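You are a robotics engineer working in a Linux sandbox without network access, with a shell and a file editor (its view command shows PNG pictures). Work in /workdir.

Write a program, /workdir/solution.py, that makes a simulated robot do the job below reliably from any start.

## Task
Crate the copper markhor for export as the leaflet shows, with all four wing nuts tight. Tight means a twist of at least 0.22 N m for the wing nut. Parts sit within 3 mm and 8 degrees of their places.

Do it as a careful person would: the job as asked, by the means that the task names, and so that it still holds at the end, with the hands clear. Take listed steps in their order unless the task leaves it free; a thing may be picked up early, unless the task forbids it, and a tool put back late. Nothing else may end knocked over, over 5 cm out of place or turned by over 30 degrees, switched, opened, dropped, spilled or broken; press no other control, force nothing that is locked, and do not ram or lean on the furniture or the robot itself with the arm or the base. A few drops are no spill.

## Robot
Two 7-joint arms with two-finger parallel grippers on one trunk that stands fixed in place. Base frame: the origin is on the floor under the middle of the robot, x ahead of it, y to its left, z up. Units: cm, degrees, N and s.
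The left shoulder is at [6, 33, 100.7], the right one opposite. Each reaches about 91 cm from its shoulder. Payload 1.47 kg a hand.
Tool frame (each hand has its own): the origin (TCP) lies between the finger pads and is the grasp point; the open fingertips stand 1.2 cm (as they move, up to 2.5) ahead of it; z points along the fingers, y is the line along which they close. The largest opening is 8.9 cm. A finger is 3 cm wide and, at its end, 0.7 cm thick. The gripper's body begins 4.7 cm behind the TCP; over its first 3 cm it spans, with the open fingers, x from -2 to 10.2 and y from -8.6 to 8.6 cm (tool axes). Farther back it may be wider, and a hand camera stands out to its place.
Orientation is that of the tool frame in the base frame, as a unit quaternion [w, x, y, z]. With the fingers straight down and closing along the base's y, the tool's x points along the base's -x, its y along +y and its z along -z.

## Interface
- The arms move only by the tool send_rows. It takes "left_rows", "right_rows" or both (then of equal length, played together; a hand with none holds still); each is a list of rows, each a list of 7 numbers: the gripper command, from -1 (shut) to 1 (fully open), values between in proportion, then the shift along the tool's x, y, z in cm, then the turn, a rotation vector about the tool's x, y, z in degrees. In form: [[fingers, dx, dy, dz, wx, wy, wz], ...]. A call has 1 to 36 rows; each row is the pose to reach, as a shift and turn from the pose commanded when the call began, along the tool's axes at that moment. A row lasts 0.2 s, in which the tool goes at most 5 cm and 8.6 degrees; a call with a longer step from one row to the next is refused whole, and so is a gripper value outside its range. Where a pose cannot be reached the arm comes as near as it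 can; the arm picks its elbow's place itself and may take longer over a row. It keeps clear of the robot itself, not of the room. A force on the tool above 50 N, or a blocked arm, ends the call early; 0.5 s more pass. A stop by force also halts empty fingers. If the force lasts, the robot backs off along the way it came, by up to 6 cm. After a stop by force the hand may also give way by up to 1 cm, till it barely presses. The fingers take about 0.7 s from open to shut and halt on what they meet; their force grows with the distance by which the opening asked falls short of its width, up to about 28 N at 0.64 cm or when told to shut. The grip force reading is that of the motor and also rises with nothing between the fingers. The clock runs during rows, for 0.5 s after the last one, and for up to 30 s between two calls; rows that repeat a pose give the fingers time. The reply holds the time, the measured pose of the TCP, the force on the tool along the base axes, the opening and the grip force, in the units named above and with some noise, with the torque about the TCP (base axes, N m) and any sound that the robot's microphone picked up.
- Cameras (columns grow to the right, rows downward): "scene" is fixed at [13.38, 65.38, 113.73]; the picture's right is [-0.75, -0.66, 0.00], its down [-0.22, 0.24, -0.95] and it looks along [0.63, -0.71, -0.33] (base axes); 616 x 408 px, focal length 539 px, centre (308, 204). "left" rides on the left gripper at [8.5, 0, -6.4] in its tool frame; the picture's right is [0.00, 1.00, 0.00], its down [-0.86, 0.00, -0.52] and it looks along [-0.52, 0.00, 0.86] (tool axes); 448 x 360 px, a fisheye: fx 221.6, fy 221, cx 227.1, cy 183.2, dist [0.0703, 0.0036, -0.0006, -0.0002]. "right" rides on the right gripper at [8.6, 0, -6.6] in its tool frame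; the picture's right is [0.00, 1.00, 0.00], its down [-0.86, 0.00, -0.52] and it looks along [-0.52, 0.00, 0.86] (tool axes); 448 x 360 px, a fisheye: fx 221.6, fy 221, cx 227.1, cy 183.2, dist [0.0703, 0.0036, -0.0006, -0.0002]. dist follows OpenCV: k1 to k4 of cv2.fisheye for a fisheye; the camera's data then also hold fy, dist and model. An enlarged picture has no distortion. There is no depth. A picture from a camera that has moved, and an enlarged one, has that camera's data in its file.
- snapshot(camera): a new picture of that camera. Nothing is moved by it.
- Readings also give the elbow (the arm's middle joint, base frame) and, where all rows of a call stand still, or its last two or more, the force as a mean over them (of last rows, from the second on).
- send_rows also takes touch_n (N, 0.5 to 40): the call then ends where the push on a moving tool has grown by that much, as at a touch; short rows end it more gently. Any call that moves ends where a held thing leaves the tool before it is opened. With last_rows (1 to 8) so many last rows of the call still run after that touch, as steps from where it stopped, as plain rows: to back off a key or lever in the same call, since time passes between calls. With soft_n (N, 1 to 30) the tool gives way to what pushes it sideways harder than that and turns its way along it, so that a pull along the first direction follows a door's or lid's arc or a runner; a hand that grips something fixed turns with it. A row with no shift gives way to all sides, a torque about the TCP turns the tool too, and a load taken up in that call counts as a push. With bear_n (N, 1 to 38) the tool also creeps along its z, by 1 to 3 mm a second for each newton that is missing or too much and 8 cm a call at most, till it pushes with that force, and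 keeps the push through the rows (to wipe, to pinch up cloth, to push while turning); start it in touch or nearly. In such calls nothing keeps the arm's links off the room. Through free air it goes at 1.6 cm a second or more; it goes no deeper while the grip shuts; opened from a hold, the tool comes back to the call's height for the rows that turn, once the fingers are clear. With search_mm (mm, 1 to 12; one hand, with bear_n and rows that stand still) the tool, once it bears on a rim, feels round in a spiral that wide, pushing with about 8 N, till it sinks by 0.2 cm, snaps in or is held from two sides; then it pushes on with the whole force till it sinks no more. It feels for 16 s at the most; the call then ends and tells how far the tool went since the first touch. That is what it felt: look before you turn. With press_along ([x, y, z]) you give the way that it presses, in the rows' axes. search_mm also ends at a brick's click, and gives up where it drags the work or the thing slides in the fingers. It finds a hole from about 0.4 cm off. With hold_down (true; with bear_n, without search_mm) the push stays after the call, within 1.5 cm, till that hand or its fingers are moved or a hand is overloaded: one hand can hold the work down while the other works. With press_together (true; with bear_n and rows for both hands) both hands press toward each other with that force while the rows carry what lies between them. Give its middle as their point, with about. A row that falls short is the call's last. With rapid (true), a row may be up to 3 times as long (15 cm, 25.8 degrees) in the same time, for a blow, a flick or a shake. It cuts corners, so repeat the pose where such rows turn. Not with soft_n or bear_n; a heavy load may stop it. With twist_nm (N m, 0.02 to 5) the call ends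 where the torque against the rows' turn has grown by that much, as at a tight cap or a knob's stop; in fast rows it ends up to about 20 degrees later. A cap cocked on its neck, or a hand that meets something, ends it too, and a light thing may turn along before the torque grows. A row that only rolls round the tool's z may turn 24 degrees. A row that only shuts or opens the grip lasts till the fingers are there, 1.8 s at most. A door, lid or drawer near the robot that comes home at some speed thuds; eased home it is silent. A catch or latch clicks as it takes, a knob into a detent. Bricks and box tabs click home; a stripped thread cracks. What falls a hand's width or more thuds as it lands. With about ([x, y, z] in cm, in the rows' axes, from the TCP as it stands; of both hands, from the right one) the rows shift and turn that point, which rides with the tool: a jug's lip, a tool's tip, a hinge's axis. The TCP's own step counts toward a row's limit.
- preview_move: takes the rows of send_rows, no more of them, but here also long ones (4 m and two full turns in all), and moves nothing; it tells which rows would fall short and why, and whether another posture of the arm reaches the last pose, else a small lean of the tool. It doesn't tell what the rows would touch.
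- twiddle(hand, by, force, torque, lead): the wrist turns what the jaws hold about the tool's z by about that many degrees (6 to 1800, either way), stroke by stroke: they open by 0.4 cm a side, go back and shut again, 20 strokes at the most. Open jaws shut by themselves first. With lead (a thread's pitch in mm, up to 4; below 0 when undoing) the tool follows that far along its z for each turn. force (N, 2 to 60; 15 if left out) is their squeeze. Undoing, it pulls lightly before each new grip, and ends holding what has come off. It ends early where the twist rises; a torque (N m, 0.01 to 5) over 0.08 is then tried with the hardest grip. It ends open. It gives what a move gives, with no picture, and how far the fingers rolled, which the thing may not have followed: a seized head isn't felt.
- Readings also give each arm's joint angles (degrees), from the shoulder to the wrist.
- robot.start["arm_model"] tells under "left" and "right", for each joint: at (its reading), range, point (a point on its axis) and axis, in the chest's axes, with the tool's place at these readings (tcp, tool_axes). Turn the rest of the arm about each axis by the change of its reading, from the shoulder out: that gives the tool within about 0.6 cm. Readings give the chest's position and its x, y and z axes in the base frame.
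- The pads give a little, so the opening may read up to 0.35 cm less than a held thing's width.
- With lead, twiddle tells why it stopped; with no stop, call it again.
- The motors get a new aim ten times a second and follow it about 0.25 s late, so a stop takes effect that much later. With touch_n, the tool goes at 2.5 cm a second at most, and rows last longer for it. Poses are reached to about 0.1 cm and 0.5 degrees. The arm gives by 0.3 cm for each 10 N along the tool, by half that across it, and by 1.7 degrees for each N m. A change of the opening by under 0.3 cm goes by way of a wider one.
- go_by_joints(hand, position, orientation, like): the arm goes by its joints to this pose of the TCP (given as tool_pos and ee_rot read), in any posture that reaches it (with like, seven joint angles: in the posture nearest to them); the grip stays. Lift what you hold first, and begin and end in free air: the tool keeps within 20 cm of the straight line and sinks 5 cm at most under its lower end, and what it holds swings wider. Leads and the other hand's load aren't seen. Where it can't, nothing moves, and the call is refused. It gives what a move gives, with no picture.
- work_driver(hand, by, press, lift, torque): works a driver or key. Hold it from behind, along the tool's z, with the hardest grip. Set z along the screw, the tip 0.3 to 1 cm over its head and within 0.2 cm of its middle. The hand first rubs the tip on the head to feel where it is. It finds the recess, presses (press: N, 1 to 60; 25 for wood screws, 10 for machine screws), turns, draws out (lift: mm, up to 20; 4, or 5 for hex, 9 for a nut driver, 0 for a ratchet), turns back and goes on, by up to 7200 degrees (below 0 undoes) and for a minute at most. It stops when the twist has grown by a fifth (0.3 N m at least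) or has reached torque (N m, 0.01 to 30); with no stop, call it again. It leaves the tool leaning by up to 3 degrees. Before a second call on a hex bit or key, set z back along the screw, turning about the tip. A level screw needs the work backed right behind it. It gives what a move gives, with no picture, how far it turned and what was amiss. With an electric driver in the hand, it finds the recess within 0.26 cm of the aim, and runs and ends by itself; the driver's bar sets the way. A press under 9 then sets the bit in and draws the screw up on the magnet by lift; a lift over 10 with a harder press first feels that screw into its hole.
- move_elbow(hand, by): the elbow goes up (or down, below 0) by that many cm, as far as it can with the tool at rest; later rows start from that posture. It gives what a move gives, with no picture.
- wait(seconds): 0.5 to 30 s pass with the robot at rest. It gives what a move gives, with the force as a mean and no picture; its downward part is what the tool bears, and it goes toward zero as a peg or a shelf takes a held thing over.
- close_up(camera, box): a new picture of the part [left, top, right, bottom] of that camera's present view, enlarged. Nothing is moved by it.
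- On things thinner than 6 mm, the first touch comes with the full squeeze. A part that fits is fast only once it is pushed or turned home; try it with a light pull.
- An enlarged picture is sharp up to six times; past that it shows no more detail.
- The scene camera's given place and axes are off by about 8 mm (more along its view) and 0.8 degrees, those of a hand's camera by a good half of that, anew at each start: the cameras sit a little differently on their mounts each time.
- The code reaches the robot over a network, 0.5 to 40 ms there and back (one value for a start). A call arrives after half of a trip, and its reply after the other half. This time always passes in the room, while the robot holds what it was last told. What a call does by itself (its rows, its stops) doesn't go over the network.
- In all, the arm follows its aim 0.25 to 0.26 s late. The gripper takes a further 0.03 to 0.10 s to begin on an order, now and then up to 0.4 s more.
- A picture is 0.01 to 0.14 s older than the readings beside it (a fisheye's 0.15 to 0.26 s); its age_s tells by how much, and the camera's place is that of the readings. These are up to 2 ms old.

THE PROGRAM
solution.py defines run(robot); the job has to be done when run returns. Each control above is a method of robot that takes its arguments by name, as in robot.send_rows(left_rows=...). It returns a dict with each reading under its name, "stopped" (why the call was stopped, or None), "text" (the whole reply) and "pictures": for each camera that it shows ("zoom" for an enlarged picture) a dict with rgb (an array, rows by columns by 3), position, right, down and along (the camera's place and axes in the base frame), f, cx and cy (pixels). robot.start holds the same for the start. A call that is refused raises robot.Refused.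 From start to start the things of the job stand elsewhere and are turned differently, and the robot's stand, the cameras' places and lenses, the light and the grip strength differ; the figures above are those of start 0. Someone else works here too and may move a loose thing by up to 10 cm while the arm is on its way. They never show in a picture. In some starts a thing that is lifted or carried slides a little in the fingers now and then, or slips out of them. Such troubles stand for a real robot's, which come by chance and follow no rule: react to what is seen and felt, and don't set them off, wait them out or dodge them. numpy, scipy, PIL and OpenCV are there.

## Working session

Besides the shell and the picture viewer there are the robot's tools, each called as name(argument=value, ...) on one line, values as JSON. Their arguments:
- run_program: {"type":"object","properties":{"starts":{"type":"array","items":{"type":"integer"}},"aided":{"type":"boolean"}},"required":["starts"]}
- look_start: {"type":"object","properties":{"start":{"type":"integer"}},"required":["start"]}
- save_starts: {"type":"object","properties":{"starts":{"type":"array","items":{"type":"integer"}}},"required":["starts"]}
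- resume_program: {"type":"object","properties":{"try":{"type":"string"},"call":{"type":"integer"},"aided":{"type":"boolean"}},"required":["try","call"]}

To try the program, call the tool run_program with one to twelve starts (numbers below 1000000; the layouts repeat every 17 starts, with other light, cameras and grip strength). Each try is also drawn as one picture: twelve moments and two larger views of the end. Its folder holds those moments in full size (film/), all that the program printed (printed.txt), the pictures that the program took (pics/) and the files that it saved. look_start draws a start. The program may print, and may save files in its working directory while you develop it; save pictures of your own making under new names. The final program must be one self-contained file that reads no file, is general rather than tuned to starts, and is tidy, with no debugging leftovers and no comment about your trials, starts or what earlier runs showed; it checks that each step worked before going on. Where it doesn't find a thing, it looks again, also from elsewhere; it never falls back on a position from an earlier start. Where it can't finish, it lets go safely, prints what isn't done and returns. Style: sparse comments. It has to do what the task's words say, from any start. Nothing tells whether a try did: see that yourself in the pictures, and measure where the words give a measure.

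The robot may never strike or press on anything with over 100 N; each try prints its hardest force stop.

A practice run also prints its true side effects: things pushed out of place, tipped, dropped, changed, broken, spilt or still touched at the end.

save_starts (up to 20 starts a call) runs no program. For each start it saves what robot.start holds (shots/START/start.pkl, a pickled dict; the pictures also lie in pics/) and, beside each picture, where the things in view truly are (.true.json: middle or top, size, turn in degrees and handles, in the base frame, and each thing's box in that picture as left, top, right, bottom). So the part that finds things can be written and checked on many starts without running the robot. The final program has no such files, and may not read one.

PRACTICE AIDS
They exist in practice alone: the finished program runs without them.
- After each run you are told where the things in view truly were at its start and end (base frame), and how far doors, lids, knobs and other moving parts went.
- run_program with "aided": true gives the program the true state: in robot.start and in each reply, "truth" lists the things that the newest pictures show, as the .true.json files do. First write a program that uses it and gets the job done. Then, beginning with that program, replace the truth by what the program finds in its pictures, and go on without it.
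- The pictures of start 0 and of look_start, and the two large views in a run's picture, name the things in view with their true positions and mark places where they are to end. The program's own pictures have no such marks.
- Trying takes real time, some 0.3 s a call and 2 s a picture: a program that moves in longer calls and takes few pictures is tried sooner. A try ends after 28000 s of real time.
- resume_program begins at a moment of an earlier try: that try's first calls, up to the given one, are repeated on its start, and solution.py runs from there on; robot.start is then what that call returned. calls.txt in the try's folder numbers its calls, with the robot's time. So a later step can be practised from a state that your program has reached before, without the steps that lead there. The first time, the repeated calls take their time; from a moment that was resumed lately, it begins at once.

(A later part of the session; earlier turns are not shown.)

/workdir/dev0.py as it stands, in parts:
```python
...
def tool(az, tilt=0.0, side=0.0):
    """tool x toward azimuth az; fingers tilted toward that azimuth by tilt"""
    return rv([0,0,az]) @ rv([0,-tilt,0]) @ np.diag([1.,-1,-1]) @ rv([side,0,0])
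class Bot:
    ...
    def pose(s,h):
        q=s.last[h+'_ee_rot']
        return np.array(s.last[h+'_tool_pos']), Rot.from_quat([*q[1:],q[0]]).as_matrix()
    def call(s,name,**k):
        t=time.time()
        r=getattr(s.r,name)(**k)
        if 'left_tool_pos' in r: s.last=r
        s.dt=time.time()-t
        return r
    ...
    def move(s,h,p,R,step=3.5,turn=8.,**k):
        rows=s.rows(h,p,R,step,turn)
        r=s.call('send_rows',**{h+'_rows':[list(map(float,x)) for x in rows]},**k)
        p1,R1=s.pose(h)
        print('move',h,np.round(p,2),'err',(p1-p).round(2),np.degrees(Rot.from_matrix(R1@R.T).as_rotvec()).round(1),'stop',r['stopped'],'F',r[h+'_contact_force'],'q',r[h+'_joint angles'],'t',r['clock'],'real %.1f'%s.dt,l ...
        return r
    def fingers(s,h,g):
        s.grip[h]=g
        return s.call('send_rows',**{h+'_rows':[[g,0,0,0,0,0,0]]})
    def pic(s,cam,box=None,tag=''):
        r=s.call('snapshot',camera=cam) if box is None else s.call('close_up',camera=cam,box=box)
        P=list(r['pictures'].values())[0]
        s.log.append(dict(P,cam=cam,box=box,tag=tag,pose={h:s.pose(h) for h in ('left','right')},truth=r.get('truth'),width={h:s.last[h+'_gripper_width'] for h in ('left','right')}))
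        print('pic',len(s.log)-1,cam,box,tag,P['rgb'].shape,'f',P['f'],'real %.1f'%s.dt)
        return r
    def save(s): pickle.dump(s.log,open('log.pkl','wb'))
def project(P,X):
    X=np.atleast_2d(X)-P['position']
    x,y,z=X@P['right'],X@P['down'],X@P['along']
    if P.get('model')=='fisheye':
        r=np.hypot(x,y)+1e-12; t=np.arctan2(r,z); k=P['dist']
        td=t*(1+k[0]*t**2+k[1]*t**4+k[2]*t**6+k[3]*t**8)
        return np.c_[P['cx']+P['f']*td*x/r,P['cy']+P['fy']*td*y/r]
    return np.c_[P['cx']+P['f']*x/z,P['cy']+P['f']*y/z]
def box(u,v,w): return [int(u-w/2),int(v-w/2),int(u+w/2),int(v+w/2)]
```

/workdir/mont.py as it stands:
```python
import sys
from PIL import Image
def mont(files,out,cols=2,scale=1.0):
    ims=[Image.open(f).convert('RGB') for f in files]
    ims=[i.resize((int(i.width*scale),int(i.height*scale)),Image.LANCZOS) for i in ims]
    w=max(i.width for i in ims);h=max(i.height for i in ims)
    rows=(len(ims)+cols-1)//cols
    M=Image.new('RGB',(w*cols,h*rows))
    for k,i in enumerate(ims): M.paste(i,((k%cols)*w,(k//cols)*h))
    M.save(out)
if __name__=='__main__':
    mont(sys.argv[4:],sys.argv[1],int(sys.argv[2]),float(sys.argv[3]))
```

View /workdir/tmp/a.png

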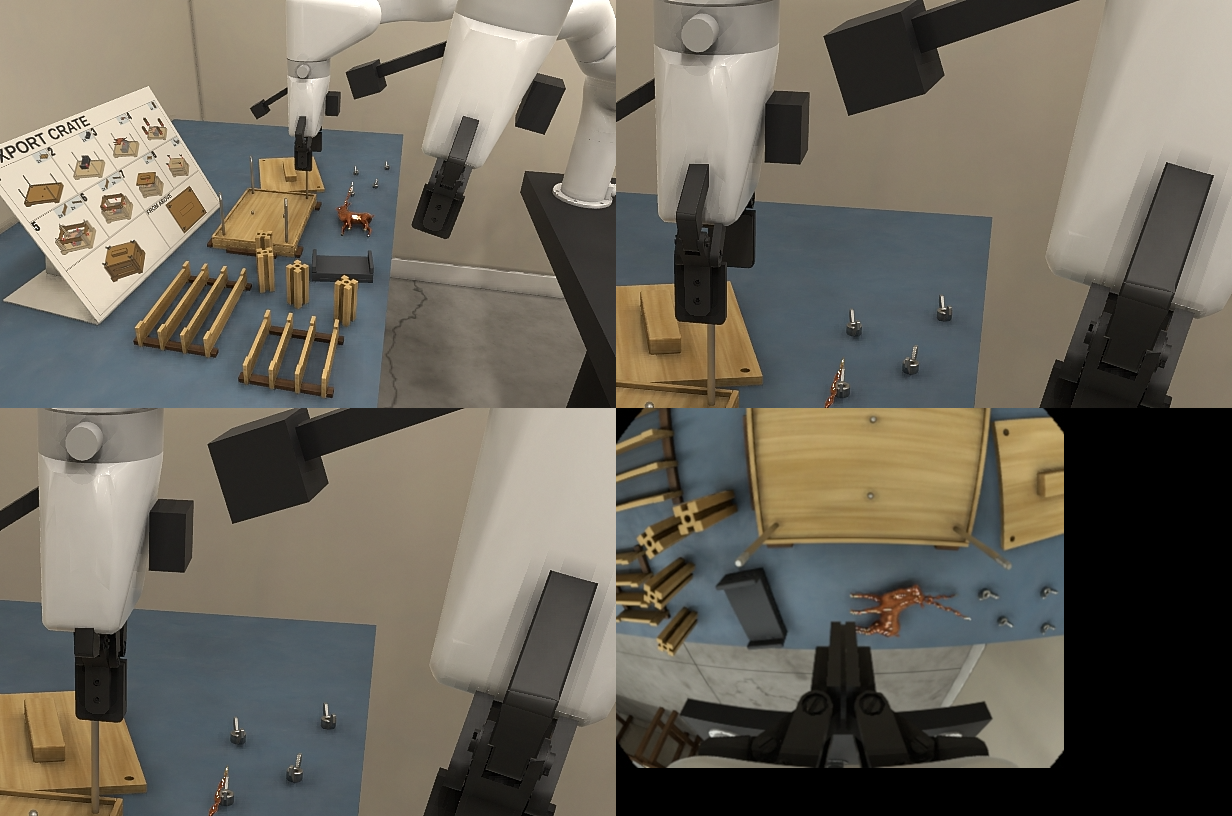

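```bash
cd /workdir; cat >> dev0.py <<'EOF'
CAM=np.array([8.55,0,-6.5]); CAMDIR=np.array([-0.516,0,0.857])
def view_pose(target,dist,az,tilt,side=0):
    R=tool(az,tilt,side)
    return np.array(target)-R@CAMDIR*dist-R@CAM,R
def zoom_at(b,h,X,half,tag=''):
    P=b.cam(h); uv=project(P,X)[0]; w=max(2*half*221/np.linalg.norm(np.array(X)-P['position']),60)
    bx=box(uv[0],uv[1],w); bx=[max(bx[0],0),max(bx[1],0),min(bx[2],448),min(bx[3],360)]
    return b.pic(h,bx,tag)
def _cam(s,h):
    if not hasattr(s,'mount'): s.mount={}
    if h not in s.mount:
        st=s.r.start; P=st['pictures'].get(h) or s.call('snapshot',camera=h)['pictures'][h]
        q=st[h+'_ee_rot']; R=Rot.from_quat([*q[1:],q[0]]).as_matrix(); p=np.array(st[h+'_tool_pos'])
        s.mount[h]=dict(P,position=R.T@(P['position']-p),**{k:R.T@P[k] for k in('right','down','along')})
    p,R=s.pose(h); M=s.mount[h]
    return dict(M,position=p+R@M['position'],**{k:R@M[k] for k in('right','down','along')})
Bot.cam=_cam
EOF
cat dev0.py > solution.py; cat >> solution.py <<'EOF'
def run(robot):
    b=Bot(robot)
    print({k:v for k,v in robot.start['pictures']['left'].items() if k!='rgb'})
    b.move('right',[48,-25,104],tool(90))
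    b.move('right',[50,-25,104],tool(20))
    b.move('left',[48,25,106],tool(-90))
    b.move('left',[45,50,106],tool(-10,10))
    C=np.array([74.5,-2.5,77])
    for az,tilt,side,d in [(0,31,0,27),(60,31,0,27),(90,31,-22,27),(0,55,0,27),(-50,31,20,27),(0,31,25,27),(0,31,-20,27),(20,12,0,24)]:
        p,R=view_pose(C,d,az,tilt,side)
        b.move('right',p,R)
        b.call('wait',seconds=0.5)
        b.pic('right',tag='base')
        for dx in (-4,4):
            for dy in (-6,6):
                zoom_at(b,'right',C+[dx,dy,2],7.5,'base')
    p=np.array([68.2,-11.7,92]); R=tool(10)
    b.move('right',p,R)
    for i in range(4): b.move('right',p,R)
    b.fingers('right',-0.4)
    b.move('right',p-[0,0,7],R)
    r=b.fingers('right',-1); print(r['right_gripper_width'],r['right_contact_force'])
    for i in range(4):
        r=b.call('send_rows',right_rows=[[-1,0,0,-0.15,0,0,0]]*3); print(r['right_tool_pos'],r['right_contact_force'],r['stopped'])
    b.pic('scene',[200,170,400,290])
    b.fingers('right',-0.4)
    b.save()
EOF
```

```text
(no output)
```

run_program(starts=[0])

```text
start 0: the program ran to its end; ended at 51 s after 74 calls; force stops 0; side effects: cr pallet is still touched; picture: runs/006_start0/film.png
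truly, at the start (base frame, cm): foam bed middle [59.7, 5.6, 75.6], turned -99.0 degrees; copper markhor miniature middle [60.2, -9.6, 76.0], turned 9.0 degrees; grooved post middle [55.4, 22.3, 77.7], turned -68.0 degrees; grooved post middle [67.2, 19.1, 77.7], turned -64.0 degrees; grooved post middle [69.4, 13.8, 77.7], turned -74.0 degrees; grooved post middle [57.6, 12.8, 77.7], turned -64.0 degrees; long slat middle [73.5, 25.0, 75.8], turned -90.0 degrees; long slat middle [77.0, 25.0, 75.8], turned -90.0 degrees; long slat middle [80.5, 25.0, 75.8], turned -90.0 degrees; long slat middle [86.1, 18.8, 75.8], turned -73.0 degrees; short slat middle [56.0, 31.5, 75.8], turned -90.0 degrees; short slat middle [59.5, 31.5, 75.8], turned -90.0 degrees; short slat middle [63.0, 31.5, 75.8], turned -90.0 degrees; short slat middle [66.5, 31.5, 75.8], turned -90.0 degrees; crate lid middle [72.8, -35.5, 75.2], turned -99.0 degrees; wing nut middle [61.1, -23.6, 74.9], turned -92.0 degrees
truly, at the end (base frame, cm): foam bed middle [59.7, 5.6, 75.6], turned -99.0 degrees; copper markhor miniature middle [60.2, -9.6, 76.0], turned 9.0 degrees; grooved post middle [55.4, 22.3, 77.7], turned -68.0 degrees; grooved post middle [67.2, 19.1, 77.7], turned -64.0 degrees; grooved post middle [69.4, 13.8, 77.7], turned -74.0 degrees; grooved post middle [57.6, 12.8, 77.7], turned -64.0 degrees; long slat middle [73.5, 25.0, 75.8], turned -90.0 degrees; long slat middle [77.0, 25.0, 75.8], turned -90.0 degrees; long slat middle [80.5, 25.0, 75.8], turned -90.0 degrees; long slat middle [86.1, 18.8, 75.8], turned -73.0 degrees; short slat middle [56.0, 31.5, 75.8], turned -90.0 degrees; short slat middle [59.5, 31.5, 75.8], turned -90.0 degrees; short slat middle [63.0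, 31.5, 75.8], turned -90.0 degrees; short slat middle [66.5, 31.5, 75.8], turned -90.0 degrees; crate lid middle [72.8, -35.5, 75.2], turned -99.0 degrees; wing nut middle [61.1, -23.6, 74.9], turned -92.0 degrees
] base (448, 448, 3) f 639.3 real 0.7
pic 27 right [113, 146, 229, 261] base (448, 448, 3) f 768.3 real 0.7
pic 28 right [209, 89, 348, 228] base (448, 448, 3) f 629.8 real 0.7
pic 29 right [125, 83, 242, 200] base (448, 448, 3) f 758.9 real 0.6
move right [71.06  3.19 93.17] err [-0.08  0.06  0.04] [ 0.1 -0.1 -0.1] stop None F [-0.2, 0.7, 0.3] q [65.8, 72.9, -74.7, 50.3, 36.7, 68.8, 29.6] t 34.6 real 1.0 []
pic 30 right None base (360, 448, 3) f 221.6 real 0.9
pic 31 right [224, 146, 341, 264] base (448, 448, 3) f 758.3 real 0.8
pic 32 right [120, 160, 255, 295] base (448, 448, 3) f 645.8 real 0.7
pic 33 right [212, 83, 330, 201] base (448, 448, 3) f 751.9 real 0.6
pic 34 right [105, 87, 242, 224] base (448, 448, 3) f 635.7 real 0.7
move right [75.28 -2.22 91.56] err [-0.14  0.13  0.16] [ 0.  -0.4  0.4] stop None F [0.1, 1.6, 0.7] q [38.0, 68.1, -51.8, 32.3, 48.3, 78.3, -7.5] t 37.2 real 0.8 []
pic 35 right None base (360, 448, 3) f 221.6 real 0.8
pic 36 right [198, 171, 329, 302] base (448, 448, 3) f 660.0 real 0.7
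pic 37 right [90, 135, 228, 273] base (448, 448, 3) f 615.0 real 0.6
pic 38 right [222, 100, 367, 245] base (448, 448, 3) f 588.6 real 0.7
pic 39 right [103, 54, 257, 208] base (448, 448, 3) f 538.9 real 0.6
move right [ 68.2 -11.7  92. ] err [ 0.05  0.24 -0.11] [0.1 0.1 0.1] stop None F [-1.3, 0.9, 0.8] q [50.0, 55.5, -59.9, 63.3, 45.9, 83.5, -11.1] t 39.7 real 0.6 []
move right [ 68.2 -11.7  92. ] err [ 0.15 -0.15  0.09] [-0.1  0.1 -0. ] stop None F [-0.5, 0.2, 0.1] q [49.6, 55.4, -60.0, 63.0, 45.7, 83.8, -11.3] t 40.5 real 0.4 []
move right [ 68.2 -11.7  92. ] err [0.01 0.03 0.01] [-0.1  0.1 -0. ] stop None F [0.2, 0.1, -0.2] q [50.1, 55.3, -60.0, 63.5, 45.7, 83.6, -11.2] t 41.2 real 0.3 []
move right [ 68.2 -11.7  92. ] err [-0.06 -0.03  0.05] [ 0.2 -0.2 -0. ] stop None F [-0.1, -0.7, 0.3] q [50.8, 54.7, -60.2, 64.9, 45.8, 82.7, -11.7] t 42.0 real 0.4 []
move right [ 68.2 -11.7  92. ] err [ 0.    0.01 -0.1 ] [-0.1  0.2 -0. ] stop None F [0.7, 0.3, 0.2] q [50.1, 55.3, -59.9, 63.6, 45.6, 83.5, -11.2] t 42.7 real 0.3 []
move right [ 68.2 -11.7  85. ] err [-0.14 -0.03 -0.03] [ 0.2 -0.1 -0. ] stop None F [0.1, 0.5, 1.4] q [52.7, 59.2, -59.0, 71.1, 49.8, 75.3, -14.3] t 44.7 real 0.5 []
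0.0 [0.3, 0.3, -0.2]
[68.07, -11.73, 85.07] [-0.6, 0.4, -0.2] None
[68.14, -11.66, 85.3] [0.6, 0.0, 0.2] None
[68.2, -11.73, 85.39] [0.2, -0.6, 0.0] None
[68.18, -11.73, 85.6] [0.5, 1.4, 0.0] None
pic 40 scene [200, 170, 400, 290]  (408, 616, 3) f 1661.4 real 0.8
```

```bash
cd /workdir; d=$(ls -d runs/* | tail -1); echo $d; grep -v ^pic $d/printed.txt | cut -c1-400 | head -16; python3 mont.py tmp/a.png 5 0.8 $(ls $d/pics/*.png | tail -n +4 | head -15)
```

```text
runs/006_start0
{'position': array([ 31.93,  22.68, 115.97]), 'right': array([-1.0e-04,  1.0e+00,  1.3e-03]), 'down': array([ 8.568e-01, -6.000e-04,  5.155e-01]), 'along': array([ 0.5155,  0.0012, -0.8568]), 'f': 221.6, 'cx': 227.1, 'cy': 183.2, 'fy': 221.0, 'dist': array([ 0.0703,  0.0036, -0.0006, -0.0002]), 'model': 'fisheye', 'age_s': 0.204}
move right [ 48 -25 104] err [ 0.04 -0.07 -0.02] [ 0.2 -0.2 -0.2] stop None F [0.1, 0.1, -0.3] q [16.1, -10.2, -5.0, 115.9, -0.8, 74.0, -78.4] t 2.9 real 1.3 []
move right [ 50 -25 104] err [-0.04  0.14 -0.03] [-0.   0.2 -0.1] stop None F [0.8, 0.2, 0.5] q [11.5, -6.1, -1.0, 111.6, 0.0, 74.6, -9.4] t 5.2 real 0.9 []
move left [ 48  25 106] err [ 0.06 -0.1   0.07] [0.  0.  0.2] stop None F [-0.4, 0.2, 0.7] q [43.7, -11.6, -29.5, 112.1, -5.8, 78.1, -74.1] t 8.2 real 1.2 []
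move left [ 45  50 106] err [-0.01  0.2  -0.08] [-0.4  0.  -0.2] stop None F [-0.8, 0.2, -0.7] q [19.0, -22.5, -38.8, 121.1, -9.4, 68.2, -25.9] t 10.9 real 1.0 []
move right [70.54 -2.5  94.03] err [-0.   -0.19 -0.02] [-0.3  0.3  0.3] stop None F [0.5, 1.1, 0.4] q [29.2, 31.9, -1.7, 88.1, -23.4, 34.7, 44.0] t 14.2 real 1.2 []
move right [72.52 -5.93 94.03] err [-0.04  0.05  0.15] [ 0.2 -0.3 -0.3] stop None F [0.5, -0.7, -0.4] q [-9.6, 40.5, 37.2, 82.8, -3.2, 39.3, -42.2] t 17.4 real 0.9 []
move right [68.27 -5.83 93.  ] err [ 0.11 -0.03 -0.15] [ 0.1  0.  -0.1] stop None F [-0.1, 0.0, 0.3] q [-20.5, 34.4, 46.7, 104.0, -6.6, 19.6, -64.4] t 20.6 real 0.8 []
move right [63.96 -2.5  90.95] err [-0.05  0.17  0.08] [-0.2 -0.2  0. ] stop None F [-0.6, 0.6, -0.2] q [91.3, 51.3, -58.8, 113.5, 63.2, -3.6, -4.9] t 25.0 real 1.2 []
move right [67.93 -3.52 93.17] err [-0.05 -0.13 -0.14] [ 0.1 -0.  -0.1] stop None F [-0.5, -0.4, -0.7] q [86.1, 65.4, -79.4, 93.1, 55.1, 43.8, 47.3] t 27.8 real 0.8 []
move right [71.35 -9.53 92.7 ] err [ 0.11 -0.04  0.1 ] [0.  0.2 0.1] stop None F [0.2, 0.0, 0.3] q [60.0, 40.4, -54.7, 96.6, 79.7, 43.3, -40.1] t 31.0 real 0.9 []
move right [71.06  3.19 93.17] err [-0.08  0.06  0.04] [ 0.1 -0.1 -0.1] stop None F [-0.2, 0.7, 0.3] q [65.8, 72.9, -74.7, 50.3, 36.7, 68.8, 29.6] t 34.6 real 1.0 []
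move right [75.28 -2.22 91.56] err [-0.14  0.13  0.16] [ 0.  -0.4  0.4] stop None F [0.1, 1.6, 0.7] q [38.0, 68.1, -51.8, 32.3, 48.3, 78.3, -7.5] t 37.2 real 0.8 []
move right [ 68.2 -11.7  92. ] err [ 0.05  0.24 -0.11] [0.1 0.1 0.1] stop None F [-1.3, 0.9, 0.8] q [50.0, 55.5, -59.9, 63.3, 45.9, 83.5, -11.1] t 39.7 real 0.6 []
move right [ 68.2 -11.7  92. ] err [ 0.15 -0.15  0.09] [-0.1  0.1 -0. ] stop None F [-0.5, 0.2, 0.1] q [49.6, 55.4, -60.0, 63.0, 45.7, 83.8, -11.3] t 40.5 real 0.4 []
move right [ 68.2 -11.7  92. ] err [0.01 0.03 0.01] [-0.1  0.1 -0. ] stop None F [0.2, 0.1, -0.2] q [50.1, 55.3, -60.0, 63.5, 45.7, 83.6, -11.2] t 41.2 real 0.3 []
```

View /workdir/tmp/a.png

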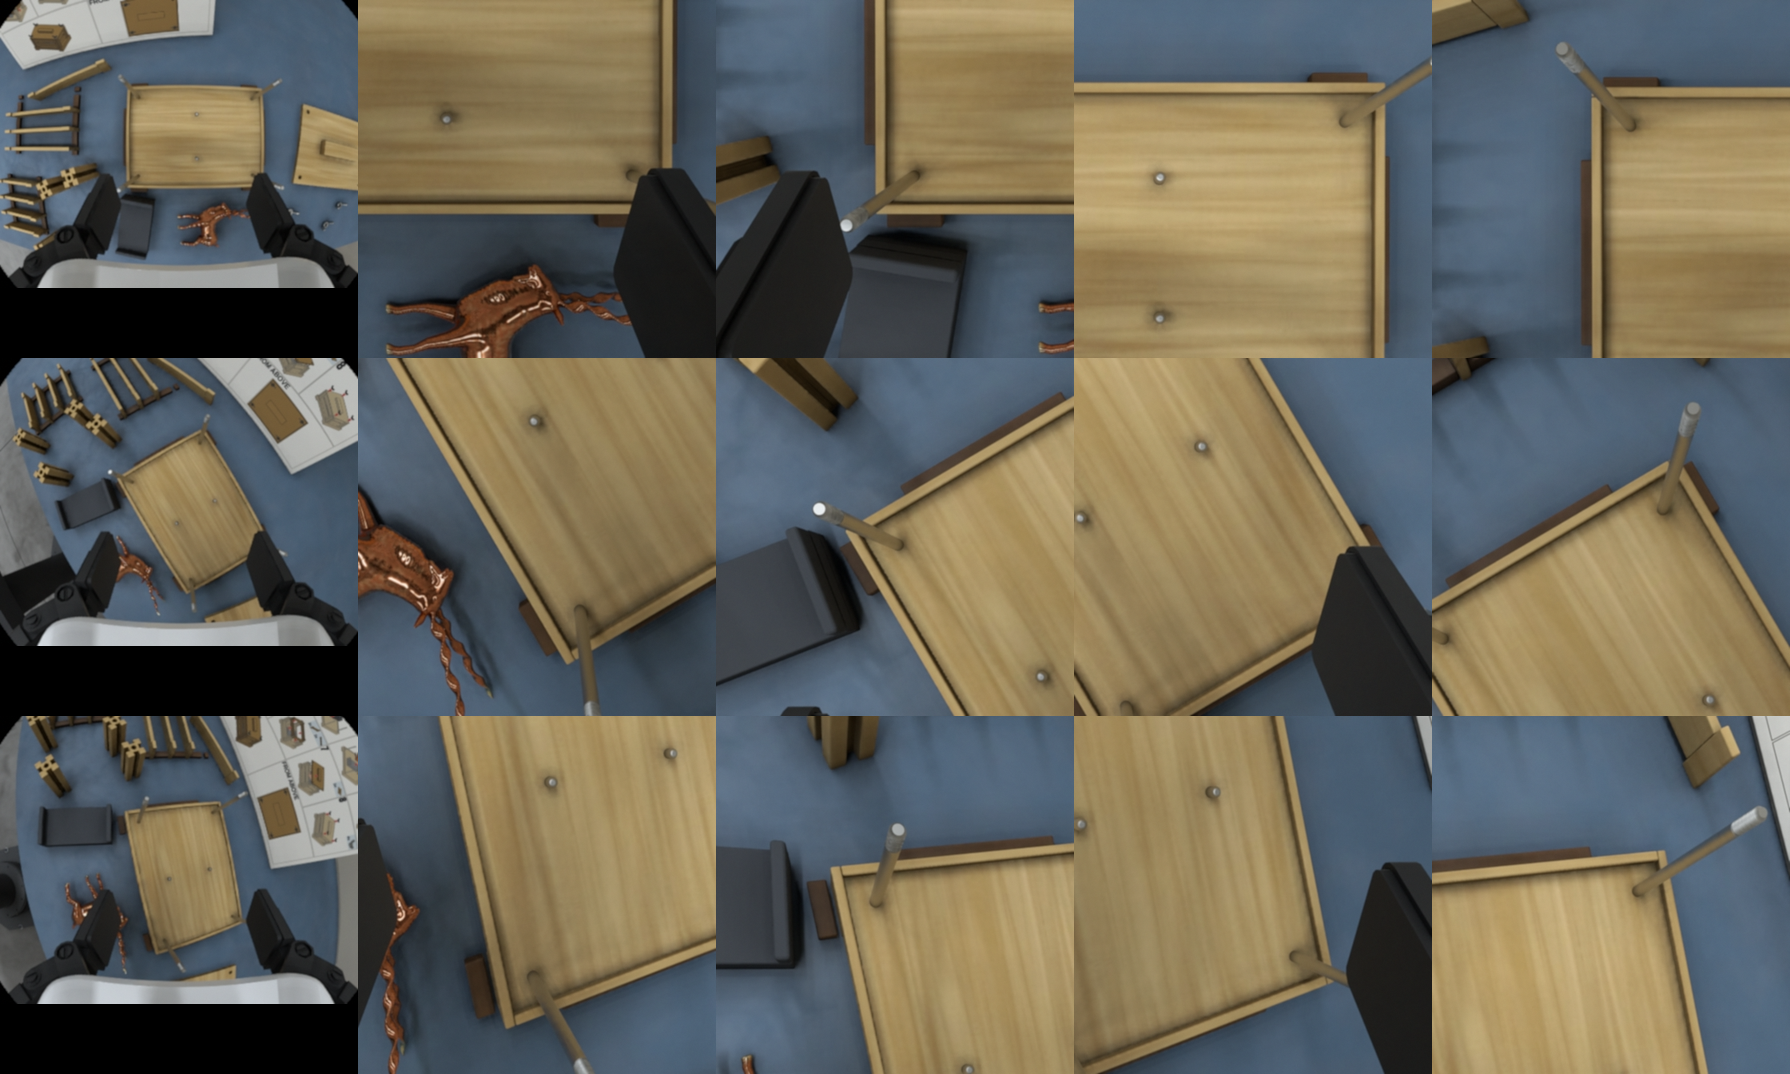

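```bash
cd /workdir; d=runs/006_start0; ls $d/film; python3 mont.py tmp/a.png 2 1 $(ls $d/pics/*.png | tail -1) $(ls $d/film/*.png | tail -1)
```

```text
00_0s.png
01_5s.png
02_11s.png
03_11s.png
04_17s.png
05_25s.png
06_31s.png
07_37s.png
08_43s.png
09_43s.png
10_48s.png
11_51s.png
```

View /workdir/tmp/a.png

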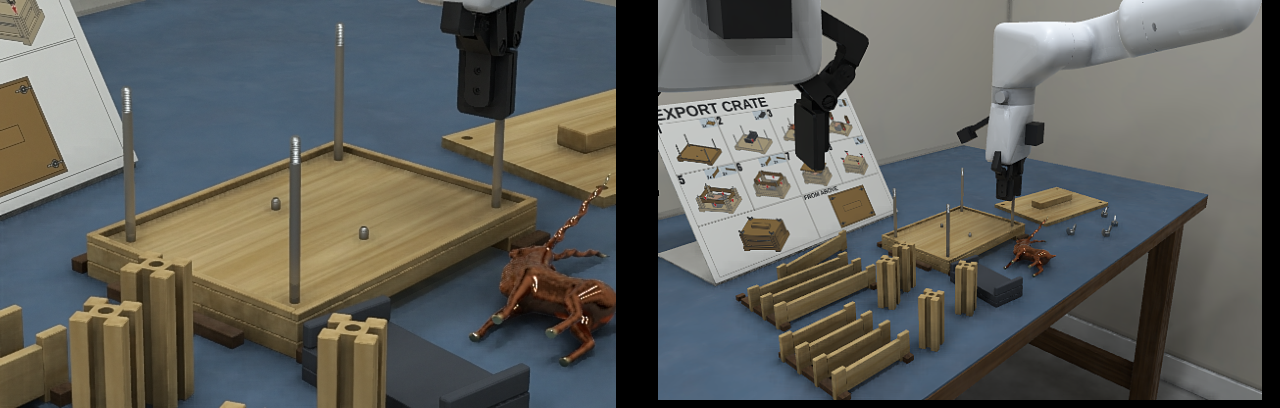

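```bash
cd /workdir; cat > vis0.py <<'EOF'
import numpy as np, cv2, pickle, itertools
from scipy.spatial.transform import Rotation as Rot
def rv(v): return Rot.from_rotvec(np.radians(v)).as_matrix()
def unit(v): return v/np.linalg.norm(v,axis=-1,keepdims=True)
class View:
    def __init__(s,P):
        s.P=P; s.rgb=P['rgb']; s.img=cv2.GaussianBlur(P['rgb'].astype(np.float32),(0,0),0.8)
        s.pos=np.array(P['position'],float); s.axes=np.array([P['right'],P['down'],P['along']],float)
        U,_,V=np.linalg.svd(s.axes); s.axes=U@V
        s.f=P['f']; s.fy=P.get('fy',s.f); s.c=np.array([P['cx'],P['cy']]); s.dist=P.get('dist'); s.hand=P.get('cam')
    def eye(s,m): return s.pos+m[:3]@s.axes
    def project(s,X,m):
        C=((X-s.pos)@s.axes.T-m[:3])@rv(m[3:]).T
        if s.dist is None: return C[:,:2]/np.maximum(C[:,2:],1e-3)*[s.f,s.fy]+s.c
        r=np.hypot(C[:,0],C[:,1])+1e-12; t=np.arctan2(r,C[:,2]); k=s.dist
        td=t*(1+k[0]*t**2+k[1]*t**4+k[2]*t**6+k[3]*t**8)
        return C[:,:2]*(td/r)[:,None]*[s.f,s.fy]+s.c
    def ray(s,uv,m):
        q=(np.atleast_2d(uv)-s.c)/[s.f,s.fy]
        if s.dist is not None:
            td=np.linalg.norm(q,axis=1)+1e-12; t=td.copy(); k=s.dist
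            for _ in range(8): t=td/(1+k[0]*t**2+k[1]*t**4+k[2]*t**6+k[3]*t**8)
            q=q*(np.tan(t)/td)[:,None]
        return unit(np.c_[q,np.ones(len(q))]@rv(m[3:])@s.axes)
    def plane(s,uv,m,z):
        d=s.ray(uv,m); e=s.eye(m); return e+d*((z-e[2])/d[:,2:])
    def fingers(s):
        if s.hand not in('left','right'): return None
        p,R=s.P['pose'][s.hand]; w=s.P['width'][s.hand]/2; t=tip(2*w)
        B=[[-2.2,2.2,-8.6,8.6,-12,-4.5]]
        for g in(-1,1):
            B.append([-1.8,1.8,*sorted([g*(w-.15),g*(w+1.)]),t-3.5,t+.2]); B.append([-1.8,1.8,*sorted([g*(w-.15),g*(w+2.6)]),-6,t-3.2])
        return np.array(B).reshape(-1,3,2),p,R
def tip(w): return 2.5-5.5*(1-np.sqrt(1-((w/2-.82)/5.5)**2))
def blocked(X,eye,B,p,R):
    X=(X-p)@R; d=((eye-p)@R-X); d=np.where(abs(d)<1e-9,1e-9,d)
    a=(B[None,:,:,0]-X[:,None])/d[:,None]; b=(B[None,:,:,1]-X[:,None])/d[:,None]
    lo=np.minimum(a,b).max(2); hi=np.maximum(a,b).min(2)
    return ((hi>lo)&(hi>0)&(lo<1)).any(1)
def inside(X,B): return ((X[:,None]>B[None,:,:,0])&(X[:,None]<B[None,:,:,1])).all(2).any(1)
def box_edges(B,step):
    idx,U,T,N=[],[],[],[]
    for i,b in enumerate(B):
        for a in range(3):
            L=b[a,1]-b[a,0]; n=max(1,int(L/step)); j,k=(a+1)%3,(a+2)%3
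            for sj,sk in itertools.product((0,1),repeat=2):
                u=np.zeros((n,3)); u[:,a]=(np.arange(n)+.5)/n; u[:,j]=sj; u[:,k]=sk
                X=b[:,0]+u*(b[:,1]-b[:,0]); nj=np.eye(3)[j]*(2*sj-1); nk=np.eye(3)[k]*(2*sk-1)
                ok=~(inside(X+.02*(nj-nk),B)|inside(X+.02*(nk-nj),B)|inside(X+.02*(nk+nj),B))
                for q in u[ok]: idx.append(i);U.append(q);T.append(np.eye(3)[a]);N.append([nj,nk])
    return np.array(idx),np.array(U),np.array(T),np.array(N)
def find_edges(v,uv,tg,reach):
    """strongest colour steps along the normals: offsets (N,K), strengths"""
    n=np.c_[-tg[:,1],tg[:,0]]; r=int(np.ceil(reach))+2; o=np.arange(-r,r+1)
    prof=0
    for a in(-2,0,2):
        G=(uv[:,None]+a*tg[:,None]+o[None,:,None]*n[:,None]).astype(np.float32)
        prof=prof+cv2.remap(v.img,G[...,0],G[...,1],cv2.INTER_LINEAR,borderMode=cv2.BORDER_REPLICATE)/3
    g=np.linalg.norm(prof[:,2:]-prof[:,:-2],axis=2)/2
    a,b,c=g[:,:-2],g[:,1:-1],g[:,2:]
    pk=(b>=a)&(b>c); off=o[2:-2]+.5*(a-c)/np.minimum(a-2*b+c,-1e-6)
    return n,off,np.where(pk,b,0)
def fit(model,x,views,sigma,reaches,minstep=2.5,verbose=False):
    """model(x,v,sel)->(X,T,m) with sel None: all samples & visibility"""
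    x=np.array(x,float); x0=x.copy(); sigma=np.array(sigma,float); free=np.nonzero(sigma>0)[0]
    for reach in reaches:
        obs=[]
        for v in views:
            X,T,m,vis=model(x,v,True)
            uv=v.project(X,m); tg=v.project(X+.01*T,m)-uv; sc=v.f/np.linalg.norm(X-v.eye(m),axis=1)
            H,W=v.img.shape[:2]
            ok=vis&(uv[:,0]>4)&(uv[:,0]<W-5)&(uv[:,1]>4)&(uv[:,1]<H-5)&(np.linalg.norm(tg,axis=1)>.003*sc)
            k=np.nonzero(ok)[0]
            if len(k)<2: continue
            rp=max(reach*np.median(sc[k]),2)
            n,off,st=find_edges(v,uv[k],unit(tg[k]),rp)
            best=np.argmax(st*np.exp(-.5*(off/rp*1.5)**2)*(abs(off)<rp),1); i=np.arange(len(k))
            g=st[i,best]>minstep
            obs.append((v,k[g],n[g],(uv[k]+n*off[i,best][:,None])[g],np.minimum(st[i,best][g]/10,1),sc[k][g],len(k)))
        def res(x):
            out=[]
            for v,k,n,q,w,sc,_ in obs:
                X,T,m,_=model(x,v,False); out.append(((v.project(X[k],m)-q)*n).sum(1)/sc)
            return np.concatenate(out)
        w0=np.concatenate([o[4] for o in obs]); r=res(x)
        J=np.stack([(res(x+1e-3*np.eye(len(x))[i])-r)/1e-3 for i in free],1)
        d=np.zeros(len(free))
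        for it in range(12):
            e=r+J@d; s=max(1.5*np.median(abs(e)),.015); w=w0/(1+(e/s/1.5)**2)**2/.1**2
            A=J.T@(J*w[:,None])+np.diag(1/sigma[free]**2)
            d=-np.linalg.solve(A,J.T@(w*r)+(x-x0)[free]/sigma[free]**2)
        x[free]+=d
        if verbose: print(reach,len(r),'med %.3f'%np.median(abs(e)),x.round(2))
    return x,obs,e,np.linalg.inv(A)
def draw(model,x,v,scale=1):
    X,T,m,vis=model(x,v,True); im=cv2.resize(v.rgb,None,fx=scale,fy=scale,interpolation=cv2.INTER_CUBIC)
    for u in (v.project(X[vis],m)+.5)*scale-.5:
        if abs(u).max()<5000: cv2.circle(im,tuple(np.round(u*16).astype(int)),12,(255,0,255),-1,cv2.LINE_AA,4)
    return im
def sheet(ims,cols,out='tmp/a.png'):
    h=max(i.shape[0] for i in ims);w=max(i.shape[1] for i in ims)
    M=np.zeros((h*((len(ims)+cols-1)//cols),w*cols,3),np.uint8)
    for k,i in enumerate(ims): M[k//cols*h:k//cols*h+i.shape[0],k%cols*w:k%cols*w+i.shape[1]]=i
    cv2.imwrite(out,M[...,::-1])
def circle(c,r,n=16):
    a=np.arange(n)*2*np.pi/n; e=np.c_[np.cos(a),np.sin(a),0*a]
    return np.array(c)+r*e,np.c_[-e[:,1],e[:,0],0*a]
def cylinder(c,r,z0,z1,eye,n):
    d=unit(np.array([c[0]-eye[0],c[1]-eye[1],0.])); s=np.array([-d[1],d[0],0])
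    X=np.array([[c[0],c[1],z] for z in np.linspace(z0,z1,n)])
    return np.r_[X+r*s,X-r*s],np.tile([0,0,1.],(2*n,1))
EOF
cat > m_base.py <<'EOF'
from vis0 import *
np.set_printoptions(suppress=True,linewidth=160)
L=pickle.load(open('runs/006_start0/log.pkl','rb'))
V=[View(P) for P in L if P['tag']=='base']
def boxes(x):
    a,b,zt,t,zf=x[9:14]
    return np.array([[-a,a,-b,b,zf-.8,zf],[-a,-a+t,-b,b,zf,zt],[a-t,a,-b,b,zf,zt],[-a,a,-b,-b+t,zf,zt],[-a,a,b-t,b,zf,zt]]).reshape(-1,3,2)
x=np.array([0,0,0,0,0,0, 74.3,-3.5,0, 8.1,11.1,76.7,.4,76.2, 6.3,9.3,85.8,.27,.3, 3.5,76.9,.2,0,0])
idx,U,T0,N=box_edges(boxes(x),.5)
keep=(idx>0); idx,U,T0,N=idx[keep],U[keep],T0[keep],N[keep]
RODS=False
def model(x,v,full):
    m=x[:6]; p=np.array([x[6],x[7],0]); R=rv([0,0,x[8]]); B=boxes(x); eye=v.eye(m); e=(eye-p)@R
    X=B[idx,:,0]+U*(B[idx,:,1]-B[idx,:,0]); T=T0
    front=((e-X)[:,None]*N).sum(2)>0
    vis=front.sum(1)==1
    outer=(abs(X[:,0])>x[9]-.01)|(abs(X[:,1])>x[10]-.01)
    if not RODS: vis=vis&outer
    else:
        vis=front.any(1)
        for i in(-1,1):
            for j in(-1,1):
                c=[i*x[14],j*x[15],x[16]]
                for Y,S in(circle(c,x[17]),cylinder(c,x[18],77,83,e,12)):
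                    X=np.r_[X,Y];T=np.r_[T,S];vis=np.r_[vis,np.ones(len(Y),bool)]
            Y,S=circle([i*x[19]+x[22],x[23],x[20]],x[21],10);X=np.r_[X,Y];T=np.r_[T,S];vis=np.r_[vis,np.ones(len(Y),bool)]
    X=X@R.T+p
    if full: vis=vis&~blocked(X,eye,*v.fingers())
    return X,T@R.T,m,vis
sig=np.array([.5,.5,.5,.6,.6,.6,3,3,2,1,1,1,0,0, 0,0,0,0,0,0,0,0,0,0])
x,*_=fit(model,x,V[::5],sig,[2,2,1.5,1,.5,.5],verbose=True)
x,*_=fit(model,x,V,sig*2,[.5,.3,.3,.2],verbose=True)
RODS=True
sig=np.array([.5,.5,.5,.6,.6,.6,3,3,2,1,1,1,.2,0, 1,1,1,.1,.1,.5,.5,.1,.3,.3])
x,obs,e,C=fit(model,x,V,sig*2,[.5,.4,.3,.3,.2,.15,.1,.1],verbose=True)
print(np.sqrt(np.diag(C)).round(3))
sheet([draw(model,x,V[i]) for i in (2,4,9,12,17,19)],3)
EOF
time python3 m_base.py
```

```text
2 1113 med 0.016 [-0.11  0.49 -0.04  0.09 -0.03 -0.14 75.39 -4.95  0.12  8.23 11.23 76.59  0.4  76.2   6.3   9.3  85.8   0.27  0.3   3.5  76.9   0.2   0.    0.  ]
2 1110 med 0.011 [-0.09  0.48 -0.02  0.1   0.02 -0.1  75.41 -4.94  0.17  8.22 11.21 76.67  0.4  76.2   6.3   9.3  85.8   0.27  0.3   3.5  76.9   0.2   0.    0.  ]
1.5 1108 med 0.011 [-0.08  0.47 -0.04  0.12  0.03 -0.1  75.41 -4.94  0.17  8.23 11.21 76.68  0.4  76.2   6.3   9.3  85.8   0.27  0.3   3.5  76.9   0.2   0.    0.  ]
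1 1108 med 0.010 [-0.09  0.47 -0.05  0.13  0.03 -0.09 75.41 -4.95  0.18  8.23 11.21 76.68  0.4  76.2   6.3   9.3  85.8   0.27  0.3   3.5  76.9   0.2   0.    0.  ]
0.5 1104 med 0.010 [-0.09  0.47 -0.04  0.13  0.02 -0.1  75.41 -4.94  0.17  8.23 11.21 76.69  0.4  76.2   6.3   9.3  85.8   0.27  0.3   3.5  76.9   0.2   0.    0.  ]
0.5 1105 med 0.010 [-0.09  0.47 -0.04  0.12  0.01 -0.11 75.41 -4.94  0.17  8.23 11.21 76.69  0.4  76.2   6.3   9.3  85.8   0.27  0.3   3.5  76.9   0.2   0.    0.  ]
0.5 2523 med 0.026 [-0.17  0.48 -0.28  0.09 -0.11 -0.07 75.42 -4.98  0.21  8.3  11.31 76.67  0.4  76.2   6.3   9.3  85.8   0.27  0.3   3.5  76.9   0.2   0.    0.  ]
0.3 2503 med 0.029 [-0.05  0.43 -0.09  0.11  0.13 -0.1  75.43 -4.98  0.19  8.25 11.23 76.59  0.4  76.2   6.3   9.3  85.8   0.27  0.3   3.5  76.9   0.2   0.    0.  ]
0.3 2515 med 0.015 [-0.12  0.49  0.17 -0.05  0.08 -0.15 75.41 -4.93  0.1   8.15 11.12 76.58  0.4  76.2   6.3   9.3  85.8   0.27  0.3   3.5  76.9   0.2   0.    0.  ]
0.2 2518 med 0.014 [-0.13  0.5   0.17 -0.06  0.07 -0.16 75.4  -4.93  0.09  8.15 11.12 76.59  0.4  76.2   6.3   9.3  85.8   0.27  0.3   3.5  76.9   0.2   0.    0.  ]
0.5 7499 med 0.020 [-0.13  0.51  0.06 -0.08  0.06 -0.12 75.41 -4.94  0.12  8.19 11.17 76.57  0.47 76.2   6.35  9.32 85.52  0.18  0.29  3.47 76.75  0.15 -0.02  0.01]
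0.4 7473 med 0.018 [-0.13  0.51  0.07 -0.07  0.05 -0.1  75.41 -4.94  0.13  8.19 11.17 76.57  0.47 76.2   6.35  9.32 85.51  0.19  0.29  3.47 76.75  0.15 -0.02  0.01]
0.3 7439 med 0.017 [-0.13  0.51  0.07 -0.07  0.05 -0.1  75.41 -4.94  0.13  8.19 11.16 76.57  0.47 76.2   6.35  9.32 85.51  0.19  0.29  3.47 76.75  0.15 -0.02  0.01]
0.3 7442 med 0.017 [-0.13  0.51  0.07 -0.07  0.05 -0.1  75.41 -4.94  0.13  8.19 11.16 76.57  0.47 76.2   6.35  9.32 85.51  0.19  0.29  3.47 76.75  0.15 -0.02  0.01]
0.2 7364 med 0.017 [-0.13  0.51  0.07 -0.07  0.05 -0.1  75.41 -4.94  0.13  8.19 11.16 76.57  0.47 76.2   6.35  9.32 85.51  0.19  0.29  3.47 76.74  0.15 -0.02  0.01]
0.15 7357 med 0.017 [-0.13  0.51  0.07 -0.07  0.05 -0.1  75.41 -4.94  0.13  8.19 11.16 76.57  0.47 76.2   6.35  9.32 85.51  0.19  0.29  3.47 76.74  0.15 -0.02  0.01]
0.1 7341 med 0.017 [-0.13  0.51  0.07 -0.07  0.05 -0.1  75.41 -4.94  0.13  8.19 11.16 76.57  0.47 76.2   6.35  9.32 85.51  0.19  0.29  3.47 76.74  0.15 -0.02  0.01]
0.1 7340 med 0.016 [-0.13  0.51  0.07 -0.07  0.05 -0.1  75.41 -4.94  0.13  8.19 11.16 76.57  0.47 76.2   6.35  9.32 85.51  0.19  0.29  3.47 76.74  0.15 -0.02  0.01]
[0.016 0.017 0.117 0.03  0.03  0.082 0.008 0.011 0.083 0.037 0.05  0.009 0.004 0.029 0.042 0.039 0.006 0.004 0.018 0.029 0.006 0.01  0.009]
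real	0m20.518s
user	0m20.978s
sys	0m0.425s
```

View /workdir/tmp/a.png

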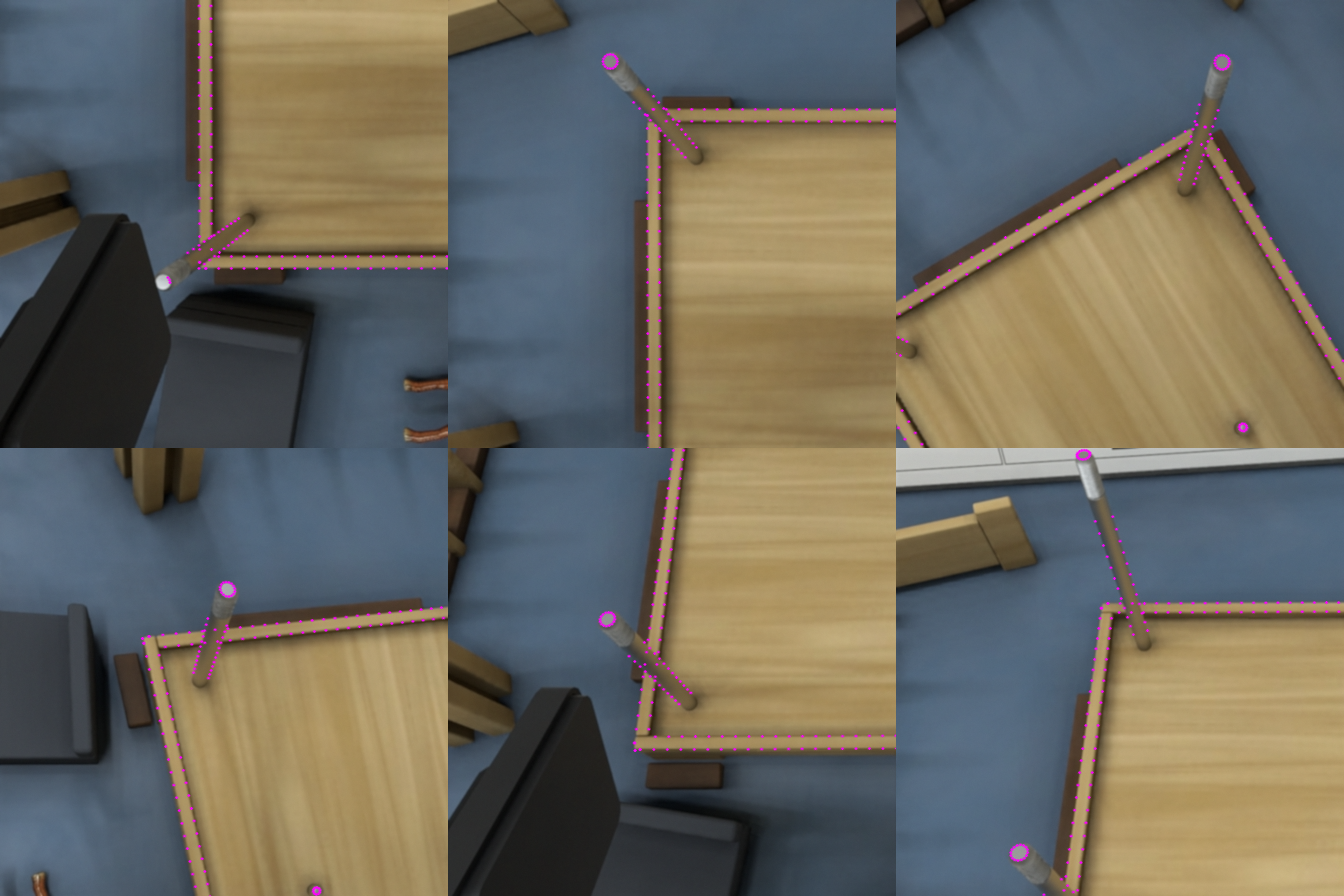

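```bash
cd /workdir; cat >> dev0.py <<'EOF'
def both(b,d,n,**k):
    rows={}
    for h in('left','right'):
        R=b.pose(h)[1]; rows[h+'_rows']=[[b.grip[h],*map(float,R.T@np.array(d)*i/n),0,0,0] for i in range(1,n+1)]+[[b.grip[h],*map(float,R.T@np.array(d)),0,0,0]]*2
    r=b.call('send_rows',**rows,**k)
    print('both',d,r['stopped'],[(r[h+'_tool_pos'],r[h+'_contact_force'],r[h+'_wrist_torque']) for h in('left','right')])
EOF
sed -i "s/        print('pic',len/        0 and print('pic',len/" dev0.py
cat dev0.py > solution.py; cat >> solution.py <<'EOF'
def run(robot):
    b=Bot(robot)
    b.move('right',[48,-25,104],tool(90))
    b.move('right',[50,-25,104],tool(20))
    b.move('left',[48,25,106],tool(-90))
    b.move('left',[50,35,106],tool(-10,10))
    for az,tilt,side,d,C in [(0,31,0,24,[60,-14,75]),(40,60,0,24,[60,-18,75]),(10,31,0,26,[68,-32,75]),(-30,55,0,26,[68,-32,75])]:
        b.move('right',*view_pose(C,d,az,tilt,side))
        b.pic('right',tag='over')
        if C[1]>-20:
            zoom_at(b,'right',[60.2,-9.6,76],8.5,'markhor'); zoom_at(b,'right',[61.1,-23.6,75],3,'nut')
        else:
            zoom_at(b,'right',[72.8,-35.5,75],14,'lid');zoom_at(b,'right',[72.8,-35.5,75],7,'lid'); zoom_at(b,'right',[61.1,-23.6,75],3,'nut')
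    b.move('right',[50,-35,104],tool(10,10))
    C=np.array([75.4,-5,77])
    for az,tilt,side,d in [(-20,31,0,27),(-80,31,22,27),(-20,55,0,27),(20,31,-20,27)]:
        b.move('left',*view_pose(C,d,az,tilt,side))
        b.pic('left',tag='base'); zoom_at(b,'left',C,16,'base')
    for az,tilt,side,d,C in [(-10,31,0,26,[61,14,78]),(-10,60,0,26,[61,14,78]),(-10,31,0,25,[76,25,77]),(0,55,0,25,[62,31,77])]:
        b.move('left',*view_pose(C,d,az,tilt,side))
        b.pic('left',tag='over')
        if C[1]<20:
            zoom_at(b,'left',[59.7,5.6,76],7,'foam'); zoom_at(b,'left',[57.6,12.8,79],4,'post'); zoom_at(b,'left',[67.2,19.1,79],4,'post')
        else:
            zoom_at(b,'left',[73.5,25,76],10,'long'); zoom_at(b,'left',[63,31.5,76],7,'short')
    b.fingers('left',-.5); b.fingers('right',-.5)
    for h,p,R in(('left',[69.06,4.41,82.5],tool(-10,0)),('right',[81.76,-14.29,82.5],tool(14,20))):
        p=np.array(p)-R[:,2]*1.5
        b.move(h,p+[0,0,9],R); b.move(h,p,R); b.move(h,p,R)
        r=b.fingers(h,-1); print(r[h+'_gripper_width'],r[h+'_gripper_force'],r[h+'_contact_force'])
    both(b,[0,0,0],3)
    both(b,[0,0,.5],4,touch_n=12)
    b.pic('scene',[200,170,400,290])
    b.save()
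EOF
```

```text
(no output)
```

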